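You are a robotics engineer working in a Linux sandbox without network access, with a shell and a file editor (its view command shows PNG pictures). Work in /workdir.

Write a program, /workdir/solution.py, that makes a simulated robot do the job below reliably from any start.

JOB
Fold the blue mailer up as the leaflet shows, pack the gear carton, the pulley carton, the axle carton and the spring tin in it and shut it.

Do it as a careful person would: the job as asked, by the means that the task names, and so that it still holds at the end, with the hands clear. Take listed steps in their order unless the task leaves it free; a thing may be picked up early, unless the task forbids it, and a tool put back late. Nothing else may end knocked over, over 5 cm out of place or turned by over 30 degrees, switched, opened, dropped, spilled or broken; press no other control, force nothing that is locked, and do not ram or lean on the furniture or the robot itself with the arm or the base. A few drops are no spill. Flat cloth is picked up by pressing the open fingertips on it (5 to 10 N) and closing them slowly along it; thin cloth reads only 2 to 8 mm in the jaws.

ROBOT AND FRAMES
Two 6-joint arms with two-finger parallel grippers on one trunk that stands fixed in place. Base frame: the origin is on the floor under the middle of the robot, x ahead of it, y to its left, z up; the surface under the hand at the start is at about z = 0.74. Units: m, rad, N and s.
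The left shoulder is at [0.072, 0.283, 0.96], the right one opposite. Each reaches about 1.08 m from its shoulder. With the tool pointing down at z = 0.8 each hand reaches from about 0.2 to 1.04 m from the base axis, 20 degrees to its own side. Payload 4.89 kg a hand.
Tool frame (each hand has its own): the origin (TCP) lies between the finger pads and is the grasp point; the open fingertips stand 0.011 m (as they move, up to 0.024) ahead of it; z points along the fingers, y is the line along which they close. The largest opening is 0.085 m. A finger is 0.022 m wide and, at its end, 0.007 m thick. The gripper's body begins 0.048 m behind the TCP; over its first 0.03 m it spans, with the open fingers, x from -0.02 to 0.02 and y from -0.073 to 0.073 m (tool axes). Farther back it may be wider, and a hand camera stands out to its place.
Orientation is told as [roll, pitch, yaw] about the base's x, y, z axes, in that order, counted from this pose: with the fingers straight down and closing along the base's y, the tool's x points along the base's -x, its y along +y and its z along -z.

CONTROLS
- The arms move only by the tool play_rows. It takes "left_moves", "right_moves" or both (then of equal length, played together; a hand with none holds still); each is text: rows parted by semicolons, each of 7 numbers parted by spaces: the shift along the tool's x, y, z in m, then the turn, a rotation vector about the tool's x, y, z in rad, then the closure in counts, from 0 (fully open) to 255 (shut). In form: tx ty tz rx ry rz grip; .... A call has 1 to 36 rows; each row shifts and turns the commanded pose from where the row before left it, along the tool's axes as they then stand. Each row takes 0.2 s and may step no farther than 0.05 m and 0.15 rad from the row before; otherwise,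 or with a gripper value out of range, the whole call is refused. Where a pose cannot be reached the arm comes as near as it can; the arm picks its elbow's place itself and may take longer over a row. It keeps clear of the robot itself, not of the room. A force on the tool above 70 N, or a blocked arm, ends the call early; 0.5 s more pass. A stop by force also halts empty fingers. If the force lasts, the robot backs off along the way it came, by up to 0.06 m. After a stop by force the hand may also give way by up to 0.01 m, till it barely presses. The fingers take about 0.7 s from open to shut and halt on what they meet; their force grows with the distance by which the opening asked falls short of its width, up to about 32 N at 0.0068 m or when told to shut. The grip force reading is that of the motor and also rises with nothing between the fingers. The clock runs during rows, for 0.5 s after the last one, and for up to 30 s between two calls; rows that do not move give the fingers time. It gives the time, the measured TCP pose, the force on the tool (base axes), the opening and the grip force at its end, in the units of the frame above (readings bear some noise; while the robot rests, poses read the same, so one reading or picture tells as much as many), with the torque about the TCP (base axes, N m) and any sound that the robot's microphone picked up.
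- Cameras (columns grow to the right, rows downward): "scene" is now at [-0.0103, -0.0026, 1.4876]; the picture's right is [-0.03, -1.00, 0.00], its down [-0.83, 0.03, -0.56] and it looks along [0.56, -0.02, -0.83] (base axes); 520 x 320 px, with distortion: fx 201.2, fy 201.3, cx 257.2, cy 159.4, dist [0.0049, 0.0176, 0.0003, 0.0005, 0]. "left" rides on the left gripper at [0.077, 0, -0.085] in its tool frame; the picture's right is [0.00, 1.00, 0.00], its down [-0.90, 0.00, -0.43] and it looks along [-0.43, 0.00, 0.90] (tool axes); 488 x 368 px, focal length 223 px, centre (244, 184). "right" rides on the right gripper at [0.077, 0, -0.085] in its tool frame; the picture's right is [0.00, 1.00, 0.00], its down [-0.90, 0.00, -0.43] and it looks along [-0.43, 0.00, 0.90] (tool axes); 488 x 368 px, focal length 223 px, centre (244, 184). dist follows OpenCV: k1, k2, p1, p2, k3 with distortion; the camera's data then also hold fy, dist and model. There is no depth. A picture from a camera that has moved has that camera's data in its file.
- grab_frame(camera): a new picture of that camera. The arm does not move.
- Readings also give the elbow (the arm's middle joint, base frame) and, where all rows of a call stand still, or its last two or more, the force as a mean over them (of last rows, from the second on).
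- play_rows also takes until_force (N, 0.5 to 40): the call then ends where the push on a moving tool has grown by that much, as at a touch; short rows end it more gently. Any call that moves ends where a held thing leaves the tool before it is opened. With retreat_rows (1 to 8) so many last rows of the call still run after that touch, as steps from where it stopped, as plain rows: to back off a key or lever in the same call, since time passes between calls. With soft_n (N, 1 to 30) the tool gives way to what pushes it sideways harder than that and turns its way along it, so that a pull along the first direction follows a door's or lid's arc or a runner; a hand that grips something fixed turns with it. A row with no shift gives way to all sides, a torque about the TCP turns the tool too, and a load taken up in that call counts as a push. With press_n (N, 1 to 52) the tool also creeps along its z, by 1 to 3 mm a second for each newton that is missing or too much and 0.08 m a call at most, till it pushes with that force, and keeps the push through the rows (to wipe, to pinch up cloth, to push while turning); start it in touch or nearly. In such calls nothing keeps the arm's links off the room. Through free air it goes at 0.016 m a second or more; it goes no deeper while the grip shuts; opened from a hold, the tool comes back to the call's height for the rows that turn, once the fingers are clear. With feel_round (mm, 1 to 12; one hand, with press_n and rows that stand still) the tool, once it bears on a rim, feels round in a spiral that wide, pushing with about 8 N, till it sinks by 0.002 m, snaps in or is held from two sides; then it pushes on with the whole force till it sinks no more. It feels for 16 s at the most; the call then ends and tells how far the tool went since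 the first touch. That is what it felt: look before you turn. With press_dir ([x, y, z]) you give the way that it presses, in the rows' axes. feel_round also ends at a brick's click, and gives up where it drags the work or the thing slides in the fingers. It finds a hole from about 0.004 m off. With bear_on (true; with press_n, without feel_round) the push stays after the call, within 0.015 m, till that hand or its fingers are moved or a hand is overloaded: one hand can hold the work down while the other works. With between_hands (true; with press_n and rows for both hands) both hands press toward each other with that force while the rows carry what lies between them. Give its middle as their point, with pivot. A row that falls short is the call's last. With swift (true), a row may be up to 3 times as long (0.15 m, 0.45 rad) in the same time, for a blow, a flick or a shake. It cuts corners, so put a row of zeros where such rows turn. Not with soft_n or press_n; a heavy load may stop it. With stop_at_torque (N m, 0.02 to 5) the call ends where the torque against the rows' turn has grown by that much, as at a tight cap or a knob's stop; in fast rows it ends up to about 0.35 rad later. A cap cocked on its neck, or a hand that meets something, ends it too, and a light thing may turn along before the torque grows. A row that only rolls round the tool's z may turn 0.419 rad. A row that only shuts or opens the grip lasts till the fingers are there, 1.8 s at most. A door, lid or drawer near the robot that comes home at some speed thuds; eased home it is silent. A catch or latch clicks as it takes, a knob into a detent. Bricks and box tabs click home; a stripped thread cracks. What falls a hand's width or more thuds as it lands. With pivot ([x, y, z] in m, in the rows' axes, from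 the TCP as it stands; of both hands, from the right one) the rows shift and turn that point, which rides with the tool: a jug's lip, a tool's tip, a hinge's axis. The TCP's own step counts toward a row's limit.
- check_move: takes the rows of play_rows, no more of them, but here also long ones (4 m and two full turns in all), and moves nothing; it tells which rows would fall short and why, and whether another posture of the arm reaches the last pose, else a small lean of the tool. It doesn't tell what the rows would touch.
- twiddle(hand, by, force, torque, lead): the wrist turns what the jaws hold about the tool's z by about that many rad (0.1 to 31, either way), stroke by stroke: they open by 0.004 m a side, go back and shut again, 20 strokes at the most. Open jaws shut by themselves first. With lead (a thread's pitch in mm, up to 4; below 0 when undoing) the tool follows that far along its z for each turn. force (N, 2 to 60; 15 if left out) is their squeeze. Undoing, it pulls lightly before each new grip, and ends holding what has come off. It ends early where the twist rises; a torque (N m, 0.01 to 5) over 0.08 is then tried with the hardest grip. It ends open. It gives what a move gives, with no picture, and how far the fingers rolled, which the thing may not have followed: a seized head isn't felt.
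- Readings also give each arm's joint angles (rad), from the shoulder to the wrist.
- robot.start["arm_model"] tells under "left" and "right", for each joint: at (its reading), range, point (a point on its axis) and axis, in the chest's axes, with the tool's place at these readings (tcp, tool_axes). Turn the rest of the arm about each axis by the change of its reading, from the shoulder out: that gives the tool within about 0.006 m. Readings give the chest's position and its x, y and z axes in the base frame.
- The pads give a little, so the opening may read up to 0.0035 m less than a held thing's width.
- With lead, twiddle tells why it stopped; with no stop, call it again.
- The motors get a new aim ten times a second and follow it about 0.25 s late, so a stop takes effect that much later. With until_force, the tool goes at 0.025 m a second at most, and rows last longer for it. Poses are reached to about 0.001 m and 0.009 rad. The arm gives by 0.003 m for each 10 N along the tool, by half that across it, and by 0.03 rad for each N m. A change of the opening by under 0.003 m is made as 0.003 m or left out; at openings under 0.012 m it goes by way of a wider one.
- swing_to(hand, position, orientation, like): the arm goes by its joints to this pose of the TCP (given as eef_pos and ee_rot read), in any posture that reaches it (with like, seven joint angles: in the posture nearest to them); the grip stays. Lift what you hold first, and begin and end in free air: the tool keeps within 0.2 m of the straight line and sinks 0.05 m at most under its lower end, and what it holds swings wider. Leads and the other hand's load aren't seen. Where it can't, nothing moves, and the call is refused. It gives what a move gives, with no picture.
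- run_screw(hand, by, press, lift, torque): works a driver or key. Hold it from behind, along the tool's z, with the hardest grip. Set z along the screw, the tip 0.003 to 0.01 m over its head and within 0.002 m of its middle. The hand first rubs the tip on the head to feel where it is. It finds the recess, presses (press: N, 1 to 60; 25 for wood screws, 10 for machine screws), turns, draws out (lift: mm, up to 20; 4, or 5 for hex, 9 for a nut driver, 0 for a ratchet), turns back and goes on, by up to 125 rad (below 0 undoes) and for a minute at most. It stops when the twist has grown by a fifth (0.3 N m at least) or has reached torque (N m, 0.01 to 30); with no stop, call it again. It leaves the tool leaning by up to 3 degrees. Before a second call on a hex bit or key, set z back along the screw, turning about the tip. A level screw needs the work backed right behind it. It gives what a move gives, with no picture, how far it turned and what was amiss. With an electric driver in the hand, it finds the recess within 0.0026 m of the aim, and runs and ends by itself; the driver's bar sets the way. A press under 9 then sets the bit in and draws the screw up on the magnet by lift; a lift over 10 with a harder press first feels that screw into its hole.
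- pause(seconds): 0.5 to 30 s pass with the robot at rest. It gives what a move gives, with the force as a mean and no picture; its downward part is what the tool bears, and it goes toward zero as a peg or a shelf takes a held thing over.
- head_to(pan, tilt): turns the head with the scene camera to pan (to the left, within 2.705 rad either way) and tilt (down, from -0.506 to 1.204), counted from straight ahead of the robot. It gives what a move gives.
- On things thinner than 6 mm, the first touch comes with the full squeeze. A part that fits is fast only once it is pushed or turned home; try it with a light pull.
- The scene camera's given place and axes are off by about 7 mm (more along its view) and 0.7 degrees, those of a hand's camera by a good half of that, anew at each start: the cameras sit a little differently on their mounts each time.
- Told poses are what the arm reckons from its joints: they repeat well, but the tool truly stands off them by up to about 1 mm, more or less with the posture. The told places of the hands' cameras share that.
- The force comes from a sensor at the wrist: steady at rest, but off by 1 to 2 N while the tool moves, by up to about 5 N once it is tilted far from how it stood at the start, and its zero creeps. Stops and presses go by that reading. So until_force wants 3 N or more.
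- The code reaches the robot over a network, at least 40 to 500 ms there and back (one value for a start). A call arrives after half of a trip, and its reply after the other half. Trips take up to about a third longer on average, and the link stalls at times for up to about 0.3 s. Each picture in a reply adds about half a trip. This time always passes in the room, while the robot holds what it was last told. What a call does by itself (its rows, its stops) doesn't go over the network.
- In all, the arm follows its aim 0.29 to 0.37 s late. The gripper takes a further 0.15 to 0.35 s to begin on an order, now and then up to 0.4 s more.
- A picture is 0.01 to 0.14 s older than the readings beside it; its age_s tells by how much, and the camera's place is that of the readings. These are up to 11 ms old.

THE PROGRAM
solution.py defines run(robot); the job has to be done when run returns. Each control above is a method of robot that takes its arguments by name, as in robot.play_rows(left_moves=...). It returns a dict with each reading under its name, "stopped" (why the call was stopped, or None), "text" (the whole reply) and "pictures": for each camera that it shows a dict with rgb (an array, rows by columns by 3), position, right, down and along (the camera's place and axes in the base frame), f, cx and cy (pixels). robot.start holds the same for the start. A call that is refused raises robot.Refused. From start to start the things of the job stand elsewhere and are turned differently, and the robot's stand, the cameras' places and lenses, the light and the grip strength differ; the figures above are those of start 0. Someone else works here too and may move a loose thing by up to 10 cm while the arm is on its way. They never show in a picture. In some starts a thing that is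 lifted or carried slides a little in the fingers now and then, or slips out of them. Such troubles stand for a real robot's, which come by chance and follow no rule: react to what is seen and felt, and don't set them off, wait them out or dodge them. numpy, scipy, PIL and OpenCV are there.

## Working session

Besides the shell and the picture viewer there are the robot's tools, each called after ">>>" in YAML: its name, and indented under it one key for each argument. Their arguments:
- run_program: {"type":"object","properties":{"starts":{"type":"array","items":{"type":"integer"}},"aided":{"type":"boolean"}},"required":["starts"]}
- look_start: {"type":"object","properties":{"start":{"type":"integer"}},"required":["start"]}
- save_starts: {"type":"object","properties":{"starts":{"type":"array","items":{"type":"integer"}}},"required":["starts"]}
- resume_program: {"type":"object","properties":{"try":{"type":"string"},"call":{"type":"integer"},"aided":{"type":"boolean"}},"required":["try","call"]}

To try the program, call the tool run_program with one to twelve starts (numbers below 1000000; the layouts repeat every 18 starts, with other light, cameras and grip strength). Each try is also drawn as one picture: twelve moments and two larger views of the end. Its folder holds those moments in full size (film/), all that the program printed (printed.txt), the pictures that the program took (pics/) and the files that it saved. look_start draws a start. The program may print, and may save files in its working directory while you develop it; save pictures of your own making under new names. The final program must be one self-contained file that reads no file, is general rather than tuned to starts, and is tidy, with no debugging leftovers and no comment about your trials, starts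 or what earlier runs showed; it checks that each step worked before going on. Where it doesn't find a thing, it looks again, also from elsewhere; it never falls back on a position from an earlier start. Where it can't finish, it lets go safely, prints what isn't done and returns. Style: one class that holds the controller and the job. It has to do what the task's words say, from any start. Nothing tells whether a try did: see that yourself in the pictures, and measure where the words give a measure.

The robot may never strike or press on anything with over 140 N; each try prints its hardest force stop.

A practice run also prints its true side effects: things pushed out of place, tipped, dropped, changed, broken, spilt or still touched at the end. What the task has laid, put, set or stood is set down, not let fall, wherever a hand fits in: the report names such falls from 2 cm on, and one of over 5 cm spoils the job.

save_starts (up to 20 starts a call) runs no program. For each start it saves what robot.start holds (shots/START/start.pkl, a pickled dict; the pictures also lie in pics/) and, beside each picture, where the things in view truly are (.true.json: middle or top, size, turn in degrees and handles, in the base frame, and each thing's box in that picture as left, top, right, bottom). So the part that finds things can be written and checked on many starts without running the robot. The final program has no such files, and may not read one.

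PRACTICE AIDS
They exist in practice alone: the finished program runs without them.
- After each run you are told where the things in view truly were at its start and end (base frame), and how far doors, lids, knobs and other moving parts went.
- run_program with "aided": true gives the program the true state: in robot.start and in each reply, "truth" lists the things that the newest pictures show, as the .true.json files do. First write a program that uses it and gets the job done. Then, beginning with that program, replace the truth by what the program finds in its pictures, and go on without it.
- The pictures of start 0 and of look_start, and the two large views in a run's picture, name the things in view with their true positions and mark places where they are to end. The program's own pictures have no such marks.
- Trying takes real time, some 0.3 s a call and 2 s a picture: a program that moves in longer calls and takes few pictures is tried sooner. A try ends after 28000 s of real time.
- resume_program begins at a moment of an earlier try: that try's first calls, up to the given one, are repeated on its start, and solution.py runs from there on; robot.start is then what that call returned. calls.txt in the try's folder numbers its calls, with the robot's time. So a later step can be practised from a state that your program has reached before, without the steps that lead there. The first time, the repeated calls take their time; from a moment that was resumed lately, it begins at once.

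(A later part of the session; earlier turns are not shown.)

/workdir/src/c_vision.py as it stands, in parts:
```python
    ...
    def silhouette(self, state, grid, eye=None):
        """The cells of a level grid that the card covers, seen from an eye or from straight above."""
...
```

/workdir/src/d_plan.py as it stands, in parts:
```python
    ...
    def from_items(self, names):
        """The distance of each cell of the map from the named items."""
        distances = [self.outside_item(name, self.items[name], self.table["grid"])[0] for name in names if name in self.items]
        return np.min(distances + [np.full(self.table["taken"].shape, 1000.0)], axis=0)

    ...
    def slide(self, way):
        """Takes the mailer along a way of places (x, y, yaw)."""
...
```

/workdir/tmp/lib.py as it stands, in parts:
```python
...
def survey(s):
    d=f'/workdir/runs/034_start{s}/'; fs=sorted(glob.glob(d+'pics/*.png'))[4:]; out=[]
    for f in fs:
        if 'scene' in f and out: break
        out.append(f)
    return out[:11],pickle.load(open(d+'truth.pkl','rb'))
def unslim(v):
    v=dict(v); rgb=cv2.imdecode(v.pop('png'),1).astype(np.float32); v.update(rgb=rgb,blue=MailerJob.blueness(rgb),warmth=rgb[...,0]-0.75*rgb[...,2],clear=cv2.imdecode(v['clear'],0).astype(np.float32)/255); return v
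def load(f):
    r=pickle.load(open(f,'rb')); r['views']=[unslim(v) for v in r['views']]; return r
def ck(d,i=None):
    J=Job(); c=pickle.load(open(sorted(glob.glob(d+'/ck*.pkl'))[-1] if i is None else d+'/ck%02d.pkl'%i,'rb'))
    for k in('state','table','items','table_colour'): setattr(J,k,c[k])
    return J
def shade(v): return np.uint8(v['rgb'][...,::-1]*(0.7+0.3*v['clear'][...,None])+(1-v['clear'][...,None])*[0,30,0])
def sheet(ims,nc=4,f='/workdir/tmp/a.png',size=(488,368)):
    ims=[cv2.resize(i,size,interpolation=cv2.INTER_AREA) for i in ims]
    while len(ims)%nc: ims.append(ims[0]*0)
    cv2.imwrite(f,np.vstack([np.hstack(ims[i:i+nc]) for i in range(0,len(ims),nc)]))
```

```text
truly, parts that move: blue mailer front wall turns from 90 (shut) to 0 (open) degrees: 0 at the start, 0 to 0 on the way, 0 at the end; blue mailer left front ear turns from 90 (shut) to 0 (open) degrees: -0 at the start, -0 to -0 on the way, 0 at the end; door lever turns from 0 (shut) to 40 (open) degrees: -0 at the start, -0 to -0 on the way, -0 at the end; blue mailer right front ear turns from 90 (shut) to 0 (open) degrees: -0 at the start, -0 to -0 on the way, 0 at the end; blue mailer left outer wall turns from 90 (shut) to 0 (open) degrees: 0 at the start, 0 to 0 on the way, 0 at the end; blue mailer left wall top turns from 90 (shut) to 0 (open) degrees: 0 at the start, 0 to 0 on the way, -0 at the end; blue mailer right outer wall turns from 90 (shut) to 0 (open) degrees: 0 at the start, 0 to 0 on the way, 0 at the end; blue mailer left inner wall turns from 90 (shut) to 0 (open) degrees: 0 at the start, 0 to 0 on the way, -0 at the end

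start 50: the program ran to its end; ended at 60 s after 30 calls; force stops 0; side effects: none; picture: runs/038_start50/film.png
truly, at the start (base frame, m): blue mailer middle [0.349, -0.142, 0.741], turned -81.0 degrees; gear carton middle [0.299, 0.157, 0.749], turned 118.0 degrees; blue mailer inside top [0.353, -0.141, 0.743], turned -81.0 degrees; pulley carton middle [0.57, 0.079, 0.749], turned -95.0 degrees; axle carton middle [0.424, 0.188, 0.748], turned -32.0 degrees; spring tin middle [0.443, 0.083, 0.749], turned 1.0 degrees; blue mailer right lid wing middle [0.551, -0.233, 0.741], turned to 0.0 degrees (shut 90.0, open 0.0); leaflet middle [0.774, -0.093, 0.873], turned -87.0 degrees; blue mailer right back ear middle [0.46, -0.259, 0.741], turned to 0.0 degrees (shut 90.0, open 0.0); blue mailer tuck flap middle [0.618, -0.101, 0.741], turned to -0.0 degrees (shut 90.0, open 0.0); blue mailer lid middle [0.532, -0.114, 0.741], turned to -0.0 degrees (shut 90.0, open 0.0); door lever middle [0.922, 0.411, 1.021], turned to -0.0 degrees (shut 0.0, open 40.0); blue mailer back wall middle [0.441, -0.128, 0.741], turned to -0.0 degrees (shut 90.0, open 0.0); blue mailer right wall top middle [0.376, -0.315, 0.741], turned to 0.0 degrees (shut 90.0, open 0.0); blue mailer right inner wall middle [0.381, -0.349, 0.741], turned to 0.0 degrees (shut 90.0, open 0.0); blue mailer right outer wall middle [0.37, -0.28, 0.741], turned to 0.0 degrees (shut 90.0, open 0.0)
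truly, at the end (base frame, m): blue mailer middle [0.349, -0.142, 0.741], turned -81.0 degrees; gear carton middle [0.299, 0.157, 0.749], turned 118.0 degrees; blue mailer inside top [0.353, -0.141, 0.743], turned -81.0 degrees; pulley carton middle [0.57, 0.079, 0.749], turned -95.0 degrees; axle carton middle [0.424, 0.188, 0.748], turned -32.0 degrees; spring tin middle [0.443, 0.083, 0.749], turned 1.0 degrees; steel yoke ring middle [0.4, -0.525, 0.756], turned 90.0 degrees; red magnet middle [0.295, -0.514, 0.759], turned -90.0 degrees; blue magnet middle [0.295, -0.589, 0.759], turned -90.0 degrees; brown bearing bridge middle [0.52, -0.565, 0.744], turned -90.0 degrees; motor foot middle [0.4, -0.69, 0.786], turned -90.0 degrees; blue mailer right inner wall middle [0.381, -0.349, 0.742], turned to -0.0 degrees (shut 90.0, open 0.0); copper armature middle [0.535, -0.756, 0.798], turned 90.0 degrees; blue mailer right wall top middle [0.375, -0.315, 0.742], turned to -0.0 degrees (shut 90.0, open 0.0); blue mailer right outer wall middle [0.37, -0.28, 0.742], turned to 0.0 degrees (shut 90.0, open 0.0); leaflet middle [0.719, -0.69, 0.873], turned -90.0 degrees
truly, parts that move: blue mailer right lid wing turns from 90 (shut) to 0 (open) degrees: 0 at the start, 0 to 0 on the way, 0 at the end; blue mailer right back ear turns from 90 (shut) to 0 (open) degrees: 0 at the start, 0 to 0 on the way, 0 at the end; blue mailer tuck flap turns from 90 (shut) to 0 (open) degrees: -0 at the start, -0 to -0 on the way, -0 at the end; blue mailer lid turns from 90 (shut) to 0 (open) degrees: -0 at the start, -0 to -0 on the way, -0 at the end; door lever turns from 0 (shut) to 40 (open) degrees: -0 at the start, -0 to -0 on the way, -0 at the end; blue mailer back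 wall turns from 90 (shut) to 0 (open) degrees: -0 at the start, -0 to -0 on the way, 0 at the end; blue mailer right wall top turns from 90 (shut) to 0 (open) degrees: 0 at the start, 0 to 0 on the way, -0 at the end; blue mailer right inner wall turns from 90 (shut) to 0 (open) degrees: 0 at the start, 0 to 0 on the way, -0 at the end

start 51: the program ran to its end; ended at 57 s after 30 calls; force stops 0; side effects: none; picture: runs/038_start51/film.png
truly, at the start (base frame, m): blue mailer middle [0.399, -0.192, 0.741], turned -119.0 degrees; gear carton middle [0.332, 0.199, 0.749], turned -160.0 degrees; blue mailer inside top [0.402, -0.194, 0.743], turned -119.0 degrees; pulley carton middle [0.576, 0.093, 0.749], turned -114.0 degrees; axle carton middle [0.434, 0.115, 0.748], turned -23.0 degrees; spring tin middle [0.255, 0.09, 0.749], turned -114.0 degrees; blue mailer back wall middle [0.48, -0.237, 0.741], turned to -0.0 degrees (shut 90.0, open 0.0); blue mailer lid middle [0.56, -0.282, 0.741], turned to -0.0 degrees (shut 90.0, open 0.0); blue mailer left back ear middle [0.543, -0.121, 0.741], turned to 0.0 degrees (shut 90.0, open 0.0); blue mailer left lid wing middle [0.619, -0.177, 0.741], turned to 0.0 degrees (shut 90.0, open 0.0); blue mailer right back ear middle [0.415, -0.352, 0.741], turned to 0.0 degrees (shut 90.0, open 0.0); blue mailer right lid wing middle [0.502, -0.387, 0.741], turned to 0.0 degrees (shut 90.0, open 0.0); blue mailer tuck flap middle [0.637, -0.324, 0.741], turned to -0.0 degrees (shut 90.0, open 0.0); blue mailer left outer wall middle [0.467, -0.07, 0.741], turned to 0.0 degrees (shut 90.0, open 0.0); blue mailer right outer wall middle [0.331, -0.314, 0.741], turned to 0.0 degrees (shut 90.0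, open 0.0); leaflet middle [0.796, -0.183, 0.873], turned -89.0 degrees
truly, at the end (base frame, m): blue mailer middle [0.399, -0.192, 0.741], turned -119.0 degrees; gear carton middle [0.332, 0.199, 0.749], turned -160.0 degrees; blue mailer inside top [0.402, -0.194, 0.743], turned -119.0 degrees; pulley carton middle [0.576, 0.093, 0.749], turned -114.0 degrees; axle carton middle [0.434, 0.115, 0.748], turned -23.0 degrees; spring tin middle [0.255, 0.09, 0.749], turned -114.0 degrees; steel yoke ring middle [0.4, -0.525, 0.756], turned 90.0 degrees; red magnet middle [0.295, -0.514, 0.759], turned -90.0 degrees; blue magnet middle [0.295, -0.589, 0.759], turned -90.0 degrees; brown bearing bridge middle [0.52, -0.565, 0.744], turned -90.0 degrees; motor foot middle [0.4, -0.69, 0.786], turned -90.0 degrees; blue mailer right lid wing middle [0.502, -0.387, 0.741], turned to 0.0 degrees (shut 90.0, open 0.0); blue mailer right back ear middle [0.415, -0.352, 0.742], turned to 0.0 degrees (shut 90.0, open 0.0); blue mailer right inner wall middle [0.297, -0.375, 0.742], turned to -0.0 degrees (shut 90.0, open 0.0); copper armature middle [0.535, -0.756, 0.798], turned 90.0 degrees; blue mailer right wall top middle [0.314, -0.345, 0.742], turned to -0.0 degrees (shut 90.0, open 0.0)
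truly, parts that move: blue mailer back wall turns from 90 (shut) to 0 (open) degrees: -0 at the start, -0 to -0 on the way, 0 at the end; blue mailer lid turns from 90 (shut) to 0 (open) degrees: -0 at the start, -0 to -0 on the way, -0 at the end; blue mailer left back ear turns from 90 (shut) to 0 (open) degrees: 0 at the start, 0 to 0 on the way, 0 at the end; blue mailer left lid wing turns from 90 (shut) to 0 (open) degrees: 0 at the start, 0 to 0 on the way, 0 at the end; blue mailer right back ear turns from 90 (shut) to 0 (open) degrees: 0 at the start, 0 to 0 on the way, 0 at the end; blue mailer right lid wing turns from 90 (shut) to 0 (open) degrees: 0 at the start, 0 to 0 on the way, 0 at the end; blue mailer tuck flap turns from 90 (shut) to 0 (open) degrees: -0 at the start, -0 to -0 on the way, -0 at the end; blue mailer left outer wall turns from 90 (shut) to 0 (open) degrees: 0 at the start, 0 to 0 on the way, 0 at the end
```

```bash
cd /workdir
tail -5 runs/038_start44/log.txt | cut -c1-200; for d in runs/038_*; do tail -2 $d/log.txt | head -1 | cut -c1-150; done | sort | uniq -c; grep -h ITEM runs/038_*/log.txt | awk '/BAD|NONE/' | head -20; grep -h CAL runs/038_*/log.txt | awk 'NR%2==0'
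```

```text
  File "solution.py", line 904, in drag_flat
    spots = [(-190, 0), (190, 0)] + [(0, -95), (0, 205)] * (self.state["back"] < 10)
                                    ~~~~~~~~~~~~~~~~~~~~~^~~~~~~~~~~~~~~~~~~~~~~~~~~
TypeError: can't multiply sequence by non-int of type 'numpy.bool'

      1 PRINT Not done: lifting the back wall, raising the front wall, squaring the back wall, straightening the lid, folding the right back ear, folding the 
      1 PRINT Not done: raising the front wall, squaring the back wall, straightening the lid, folding the right back ear, folding the right front ear, foldin
     10 TypeError: can't multiply sequence by non-int of type 'numpy.bool'
ITEM #73 pulley carton -292 -55 209 err 2.6 -5.5 0.0 BAD tilt0 z749
ITEM #27 pulley carton -187 -78 179 err -379.1 -177.8 -69.0 BAD tilt0 z749
ITEM #82 pulley carton -178 -87 219 err -382.1 -190.8 -29.0 BAD tilt0 z749
ITEM #88 pulley carton -194 -79 177 err -382.1 -171.8 -71.0 BAD tilt0 z749
ITEM #90 pulley carton -271 -49 181 err -389.1 -89.8 -67.0 BAD tilt0 z749
ITEM #92 pulley carton -260 -35 67 err -372.1 -92.8 -1.0 BAD tilt0 z749
ITEM #94 pulley carton -260 -39 67 err -376.1 -94.8 -1.0 BAD tilt0 z749
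ITEM #111 pulley carton -176 -87 138 err -387.1 -194.8 71.0 BAD tilt0 z749
ITEM #117 pulley carton -195 -79 176 err -389.1 -173.8 -71.0 BAD tilt0 z749
ITEM #119 pulley carton -259 -34 64 err -379.1 -95.8 -3.0 BAD tilt0 z749
ITEM #141 pulley carton -259 -25 104 err -386.1 -95.8 39.0 BAD tilt0 z749
ITEM #147 pulley carton -267 -16 152 err -382.1 -84.8 87.0 BAD tilt0 z749
ITEM #149 pulley carton -265 -26 90 err -390.1 -90.8 25.0 BAD tilt0 z749
ITEM #171 pulley carton -254 -29 134 err -387.1 -101.8 69.0 BAD tilt0 z749
ITEM #234 pulley carton -199 -75 178 err -400.1 -171.8 -67.0 BAD tilt0 z749
ITEM #251 pulley carton -174 -77 134 err -389.1 -194.8 69.0 BAD tilt0 z749
ITEM #276 pulley carton -195 -79 178 err -401.1 -177.8 -67.0 BAD tilt0 z749
ITEM #278 pulley carton -187 -69 150 err -389.1 -179.8 85.0 BAD tilt0 z749
ITEM #27 gear carton 240 315 24 err 1.7 5.8 0.0 BAD tilt0 z749
CAL 589.6 -84.5 -80.6 739.7 true 590 -84 -81 [0.74, 0.743]
CAL 379.7 -500.5 -97.9 739.3 true 380 -501 -98 [0.74, 0.743]
CAL 393.5 -170.5 -86.8 739.9 true 393 -170 -87 [0.74, 0.743]
CAL 667.2 -98.4 22.2 739.8 true 668 -99 22 [0.74, 0.743]
CAL 383.9 -185.8 -63.1 740.0 true 383 -186 -63 [0.74, 0.743]
CAL 713.3 -102.7 -53.0 740.0 true 713 -103 -53 [0.74, 0.743]
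CAL 391.3 -135.8 -112.9 739.8 true 390 -137 -113 [0.74, 0.743]
CAL 632.3 -73.3 -39.9 739.6 true 632 -73 -40 [0.74, 0.743]
CAL 594.1 -218.6 -50.4 739.6 true 594 -220 -50 [0.74, 0.743]
CAL 517.7 -183.2 56.0 739.7 true 518 -184 56 [0.74, 0.743]
CAL 349.2 -141.7 -81.3 739.5 true 349 -142 -81 [0.74, 0.743]
CAL 398.3 -191.7 -118.9 740.2 true 399 -192 -119 [0.74, 0.743]
```

```bash
cd /workdir && grep -nE '^(===|PLAN|PRINT|TRK|HELD|   !)|above|stop' runs/038_start40/log.txt | cut -c1-190 | head -70
```

```text
1:=== 0 finding the blank  call 0 sim 0 real 0 cpu 1 mem 85
23:=== 1 lifting the back wall  call 27 sim 52 real 76 cpu 7 mem 181
24:TRK #30 0.2s sh0.75 @ 384 -186 -63 err 0.9 0.1 -0.1   
25:PLAN walls 0 384 -186 -63 -> 384 -186 -63 4.4s
28:TRK #35 0.1s sh0.73 @ 384 -186 -63 err 1.1 0.3 -0.0   
32:TRK #41 0.1s sh0.70 @ 384 -186 -63 err 1.1 0.0 -0.0   
51:TRK #63 0.8s sh0.74 @ 383 -187 -63 err 1.3 -0.6 -0.3 back=67 lid=17?  
52:=== 2 raising the front wall  call 63 sim 119 real 163 cpu 13 mem 181
56:#67 feel_edge R -84.0 -137.0 -0.3 e 1.0 -6.2 -0.3 F 1 -1 1 w0 o 0 -1 3 stopped in row 1 (right hand): the force on the tool passed its limit at 70 N (the readings are from after the
57:PRINT Mishap in raising the front wall: the right hand did not get through: stopped in row 1 (right hand): the force on the tool passed its limit at 70 N (the readings are from after the 
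65:TRK #77 0.9s sh0.73 @ 385 -186 -63 err 0.8 0.1 -0.2 back=66? lid=17?  
72:=== again
73:TRK #85 0.1s sh0.76 @ 385 -186 -63 err 1.0 0.3 -0.3 back=66? lid=17?  
74:PLAN walls 1 385 -186 -63 -> 395 -176 -63 4.0s
86:PRINT Mishap in raising the front wall: the jaws did not close on the pulley carton.
93:TRK #106 0.1s sh0.73 @ 381 -185 -62 err 1.4 0.0 -0.0 back=65? lid=16?  
100:=== again
101:TRK #114 0.1s sh0.75 @ 381 -185 -62 err 1.1 0.0 -0.1 back=64? lid=16?  
102:PLAN walls 2 381 -185 -62 -> 401 -175 -62 3.7s
115:PRINT Mishap in raising the front wall: the jaws did not close on the pulley carton.
122:TRK #136 0.1s sh0.72 @ 374 -184 -60 err 0.5 -0.2 -0.1 back=62? lid=14?  
129:=== again
130:TRK #144 0.1s sh0.74 @ 374 -184 -60 err 0.6 0.0 -0.1 back=62? lid=14?  
131:PLAN walls 3 374 -184 -60 -> 404 -174 -60 4.0s
144:PRINT Mishap in raising the front wall: the jaws did not close on the pulley carton.
151:TRK #166 0.1s sh0.72 @ 373 -184 -60 err 1.3 -0.7 -0.1 back=62? lid=14?  
158:=== again
159:TRK #174 0.1s sh0.73 @ 373 -184 -60 err 1.1 -0.6 -0.2 back=61? lid=14?  
160:PLAN walls 15 373 -184 -60 -> 473 -64 -50 3.9s
174:HELD gear carton -1.5 -2.7 -9.9 tilt 0
192:HELD axle carton -0.7 -1.1 -16.5 tilt 0
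210:HELD spring tin -0.5 0.3 -15.2 tilt 0
219:   ! left hand out of reach, approached as far as the arm can: row 2 (row 2: the arm would meet the robot's body; short by 0.016 m and 0.0 rad)
221:PRINT Mishap in raising the front wall: the left hand did not get through: out of reach.
228:TRK #246 0.2s sh0.73 @ 373 -184 -60 err 1.3 -0.7 -0.1 back=62? lid=14?  
235:=== again
236:TRK #254 0.1s sh0.74 @ 373 -184 -60 err 1.1 -0.5 -0.2 back=62? lid=14?  
237:PLAN walls 20 373 -184 -60 -> 463 -24 -65 4.2s
251:HELD axle carton -0.1 0.2 -18.0 tilt 0
268:PRINT Mishap in raising the front wall: the jaws did not close on the pulley carton.
269:PRINT Giving up: raising the front wall did not work
274:PRINT Not done: raising the front wall, squaring the back wall, straightening the lid, folding the right back ear, folding the right front ear, folding the left back ear, folding the lef
```

```bash
cd /workdir && sed -n 52,58p runs/038_start40/log.txt | cut -c1-150; grep -l 'Not done: lifting' runs/038*/log.txt; grep -E '^(===|PLAN|PRINT|TRK|   !)' $(grep -l 'Not done: lifting' runs/038*/log.txt) | cut -c1-170 | head -20; grep -h HELD runs/038*/log.txt | cut -d' ' -f2,4-8 | tr '\n' ';'
cat > tmp/v5.py <<'EOF'
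exec(open('/workdir/tmp/lib.py').read())
d=sys.argv[1]; J=ck(d,1); V=[unslim(v) for v in pickle.load(open(d+'/survey.pkl','rb'))]
g=J.table['grid']; ims=[shade(V[int(i)]) for i in sys.argv[2:]]
m=np.zeros((*g.shape[:2],3),np.uint8); m[J.table['from edge']>0]=(120,160,170); m[J.table['taken']]=(0,0,200); m[J.table['from tall']==0]=(0,0,100); m[J.silhouette(J.state,g)]=(200,100,40)
for n in J.items: m[J.from_items([n])<0]=(0,255,0)
m=m.transpose(1,0,2)[::-1,::-1][40:-40,40:-40]
sheet([cv2.copyMakeBorder(m,0,0,36,36,0)]+ims,2,size=(640,482))
EOF
python3 tmp/v5.py runs/038_start40 0 3 7
```

```text
=== 2 raising the front wall  call 63 sim 119 real 163 cpu 13 mem 181
#64 raise_front R -84.2 -140.5 118.6 e 0.6 0.1 -1.4 F 0 1 1 w0 o 2 -3 46 
#65 land R -84.1 -135.8 23.9 e 0.9 -0.1 -1.1 F 1 1 1 w0 o 2 -3 45 
#66 touch_down R -84.2 -136.6 0.5 e 0.8 -0.9 7.5 F -0 -0 -1 w0 o 0 -1 45 
#67 feel_edge R -84.0 -137.0 -0.3 e 1.0 -6.2 -0.3 F 1 -1 1 w0 o 0 -1 3 stopped in row 1 (right hand): the force on the tool passed its limit at 70 N (
PRINT Mishap in raising the front wall: the right hand did not get through: stopped in row 1 (right hand): the force on the tool passed its limit at 7
#68 set_jaws R -84.0 -137.1 -0.2 e -0.0 -0.1 0.2 F -0 -1 2 w13 o 1 1 1 
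runs/038_start49/log.txt
=== 0 finding the blank  call 0 sim 0 real 0 cpu 0 mem 85
=== 1 lifting the back wall  call 27 sim 52 real 69 cpu 7 mem 182
TRK #30 0.1s sh0.71 @ 518 -183 56 err -0.1 1.1 0.2   
PLAN walls 22 518 -183 56 -> 488 -153 -54 6.5s
PRINT Mishap in lifting the back wall: the jaws did not close on the axle carton.
   ! right hand out of reach, approached as far as the arm can: row 1 (row 1: the arm would meet the other arm; short by 0.005 m and 0.087 rad)
PRINT Mishap in lifting the back wall: the right hand did not get through: out of reach.
   ! right hand out of reach, approached as far as the arm can: row 1 (row 1: the arm would meet the other arm; short by 0.007 m and 0.122 rad)
PRINT Mishap in lifting the back wall: the right hand did not get through: out of reach.
   ! right hand out of reach, approached as far as the arm can: row 1 (row 1: the arm would meet the other arm; short by 0.007 m and 0.122 rad)
PRINT Mishap in lifting the back wall: the right hand did not get through: out of reach.
   ! right hand out of reach, approached as far as the arm can: row 1 (row 1: the arm would meet the other arm; short by 0.007 m and 0.122 rad)
PRINT Mishap in lifting the back wall: the right hand did not get through: out of reach.
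   ! right hand out of reach, approached as far as the arm can: row 1 (row 1: the arm would meet the other arm; short by 0.007 m and 0.122 rad)
PRINT Mishap in lifting the back wall: the right hand did not get through: out of reach.
PRINT Giving up: lifting the back wall did not work
PRINT Not done: lifting the back wall, raising the front wall, squaring the back wall, straightening the lid, folding the right back ear, folding the right front ear, fol
gear -1.5 -0.9 -15.6 tilt 0;axle -1.4 0.1 -18.3 tilt 0;pulley -6.6 -3.1 -16.4 tilt 0;pulley -0.9 0.0 -15.7 tilt 0;spring 1.5 0.2 -14.6 tilt 0;gear 0.0 1.1 -10.7 tilt 0;gear -1.5 -2.7 -9.9 tilt 0;axle -0.7 -1.1 -16.5 tilt 0;spring -0.5 0.3 -15.2 tilt 0;axle -0.1 0.2 -18.0 tilt 0;gear -2.1 -0.1 -15.6 tilt 0;spring -1.0 0.4 -14.8 tilt 0;pulley -0.8 0.9 -16.1 tilt 0;gear -2.8 0.7 -15.2 tilt 0;axle -0.9 1.5 -18.5 tilt 0;pulley -1.2 0.4 -12.8 tilt 0;axle -0.0 0.3 -19.1 tilt 0;pulley 0.0 -0.9 -16.8 tilt 0;
```

View /workdir/tmp/a.png

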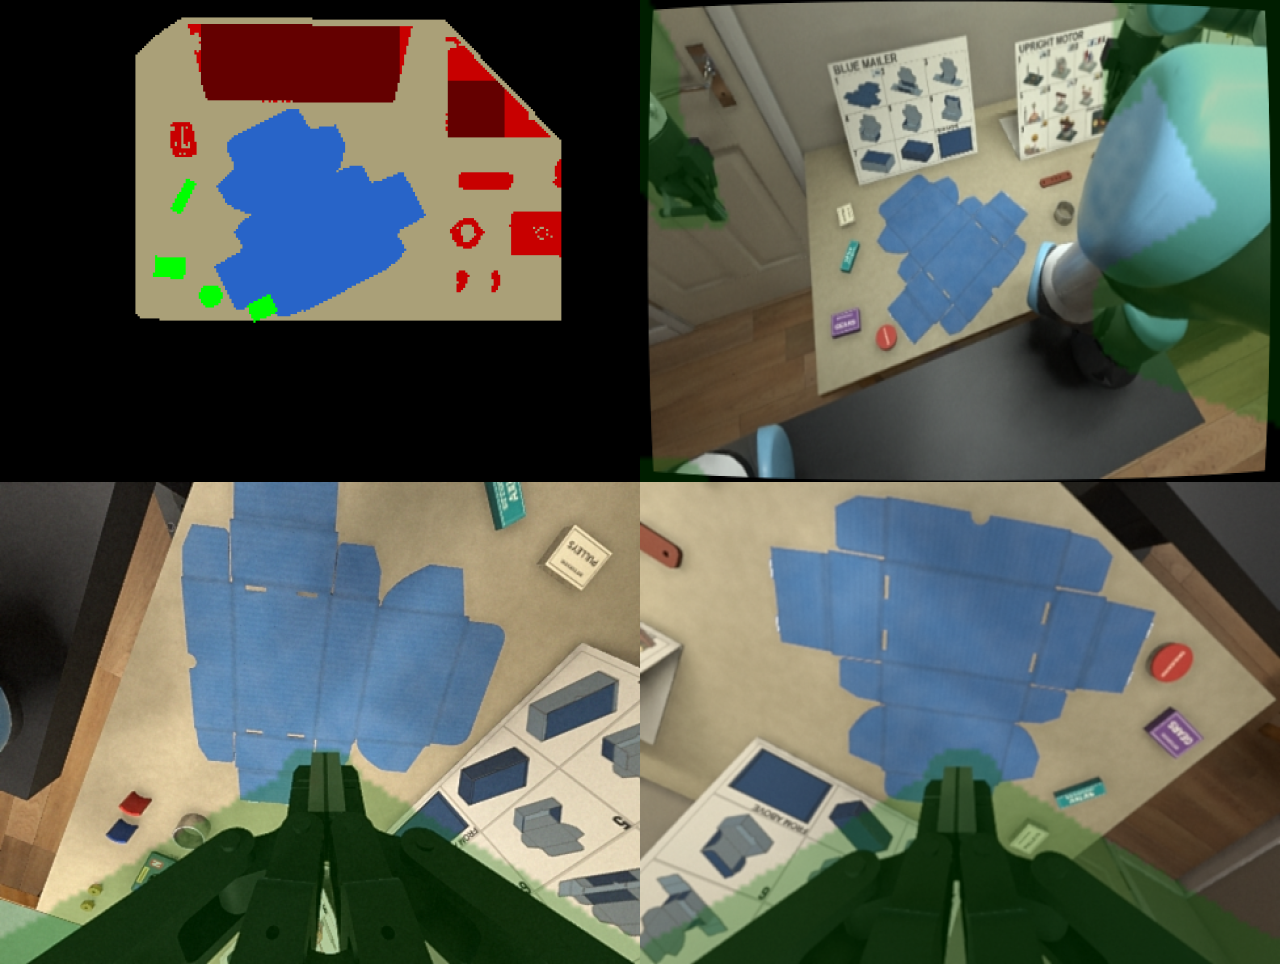

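```bash
cd /workdir && sed -n 24,62p runs/038_start49/log.txt | cut -c1-130; grep -n "limit at 70" -r runs/038_start40/printed.txt runs/038_start40/log.txt | cut -c1-600 | tail -1; sed -n 66,72p runs/038_start40/calls.txt | cut -c1-220
```

```text
TRK #30 0.1s sh0.71 @ 518 -183 56 err -0.1 1.1 0.2   
PLAN walls 22 518 -183 56 -> 488 -153 -54 6.5s
#31 park R -236.6 -39.8 299.8 e -0.1 -0.2 -0.2 F -0 -0 0 w0 o -1 -0 0 
#32 pick L 318.3 -26.0 152.0 e 0.3 -0.1 0.6 F 0 0 0 w40 o -0 0 0 
ITEM #34 axle carton 318 -25 114 err -0.3 0.8 1.0 tilt0 z748
#35 pick L 318.1 -24.5 91.6 e -0.2 0.1 0.2 F -1 0 -0 w40 o -0 0 1 
ITEM #36 axle carton 318 -25 112 err -0.3 0.8 -1.0 tilt0 z748
#37 pick L 318.8 -24.5 29.5 e 0.6 0.0 0.1 F -0 -0 -0 w40 o -0 -0 1 
#38 touch_down L 318.6 -24.6 4.3 e 0.4 0.0 0.4 F -0 0 0 w40 o -0 -0 1 
#39 set_jaws L 318.7 -24.6 2.5 e 0.4 -0.1 0.4 F -0 0 0 w0 o -0 -0 1 
PRINT Mishap in lifting the back wall: the jaws did not close on the axle carton.
#40 set_jaws L 318.7 -24.6 2.5 e 0.0 0.0 0.0 F -0 0 0 w13 o -0 -0 0 
#41 retreat L 318.7 -24.9 72.5 e -0.2 0.2 0.0 F -0 0 -0 w13 o -0 -0 1 
#42 rise L 318.0 -24.4 200.1 e -0.8 0.4 0.1 F -1 1 -0 w13 o -0 0 1 
#43 set_jaws R -236.5 -40.0 299.8 e -0.0 -0.1 -0.1 F -0 0 1 w13 o -0 1 0 
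#44 perch L -70.2 -3.5 198.5 e 0.5 -0.4 -1.6 F 0 -0 -0 w85 o -0 -0 -0 
   ! right hand out of reach, approached as far as the arm can: row 1 (row 1: the arm would meet the other arm; short by 0.005 m a
#45 perch R -233.7 -40.1 311.5 e -227.4 8.5 112.5 F -1 0 0 w84 o 0 -0 -0 out of reach
PRINT Mishap in lifting the back wall: the right hand did not get through: out of reach.
#46 set_jaws L -70.3 -3.4 198.6 e 0.0 0.0 0.0 F 1 -0 0 w85 o -1 1 0 
#47 set_jaws R -233.7 -40.1 311.6 e 0.0 0.0 0.0 F -1 0 0 w84 o 1 -0 0 
#48 perch L -70.4 -3.6 199.8 e 0.4 -0.5 -0.3 F 1 0 0 w85 o -1 1 0 
   ! right hand out of reach, approached as far as the arm can: row 1 (row 1: the arm would meet the other arm; short by 0.007 m a
#49 perch R -233.7 -40.0 311.6 e -227.5 8.6 112.6 F -1 1 0 w84 o 0 0 -0 out of reach
PRINT Mishap in lifting the back wall: the right hand did not get through: out of reach.
#50 set_jaws L -70.3 -3.6 199.8 e 0.1 0.1 0.0 F 1 0 -0 w85 o -1 1 0 
#51 set_jaws R -233.7 -40.0 311.6 e 0.0 0.0 0.0 F -1 1 0 w84 o 0 0 -0 
#52 perch L -70.3 -3.6 199.8 e 0.5 -0.5 -0.3 F 0 0 -0 w85 o -0 1 0 
   ! right hand out of reach, approached as far as the arm can: row 1 (row 1: the arm would meet the other arm; short by 0.007 m a
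#53 perch R -233.7 -40.0 311.6 e -227.5 8.6 112.6 F -0 1 0 w84 o 0 0 0 out of reach
PRINT Mishap in lifting the back wall: the right hand did not get through: out of reach.
#54 set_jaws L -70.3 -3.6 199.8 e 0.1 0.1 0.0 F 0 0 -0 w85 o -0 1 1 
#55 set_jaws R -233.7 -40.0 311.6 e 0.0 0.0 0.0 F -1 0 0 w84 o 0 -0 -0 
#56 perch L -70.3 -3.6 199.8 e 0.5 -0.5 -0.3 F 0 0 0 w85 o -0 1 0 
   ! right hand out of reach, approached as far as the arm can: row 1 (row 1: the arm would meet the other arm; short by 0.007 m a
#57 perch R -233.7 -40.0 311.6 e -227.5 8.6 112.6 F -1 0 0 w84 o 0 -0 -0 out of reach
PRINT Mishap in lifting the back wall: the right hand did not get through: out of reach.
#58 set_jaws L -70.3 -3.6 199.8 e 0.0 0.0 0.0 F 0 0 -0 w85 o -0 1 0 
#59 set_jaws R -233.7 -40.0 311.6 e 0.0 0.0 0.0 F -0 1 0 w84 o 0 0 -0 
runs/038_start40/log.txt:57:PRINT Mishap in raising the front wall: the right hand did not get through: stopped in row 1 (right hand): the force on the tool passed its limit at 70 N (the readings are from after the stop); the commanded pose is now the measured one.
66 126.2 s play_rows
67 127.3 s play_rows
68 130.1 s play_rows
69 131.1 s play_rows
70 132.6 s play_rows
71 134.1 s play_rows
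72 135.9 s play_rows
```

```bash
cd /workdir && ls runs/038_start49/film | head -20; python3 - <<'EOF'
import cv2,glob,numpy as np
f=sorted(glob.glob('runs/038_start49/film/*')); g=sorted(glob.glob('runs/038_start40/film/*'))
a=[cv2.resize(cv2.imread(x),(640,480)) for x in (f[8],f[10],g[3],g[4])]
cv2.imwrite('tmp/a.png',np.vstack([np.hstack(a[:2]),np.hstack(a[2:])]))
EOF
```

```text
00_0s.png
01_9s.png
02_23s.png
03_34s.png
04_46s.png
05_58s.png
06_66s.png
07_76s.png
08_89s.png
09_100s.png
10_113s.png
11_114s.png
```

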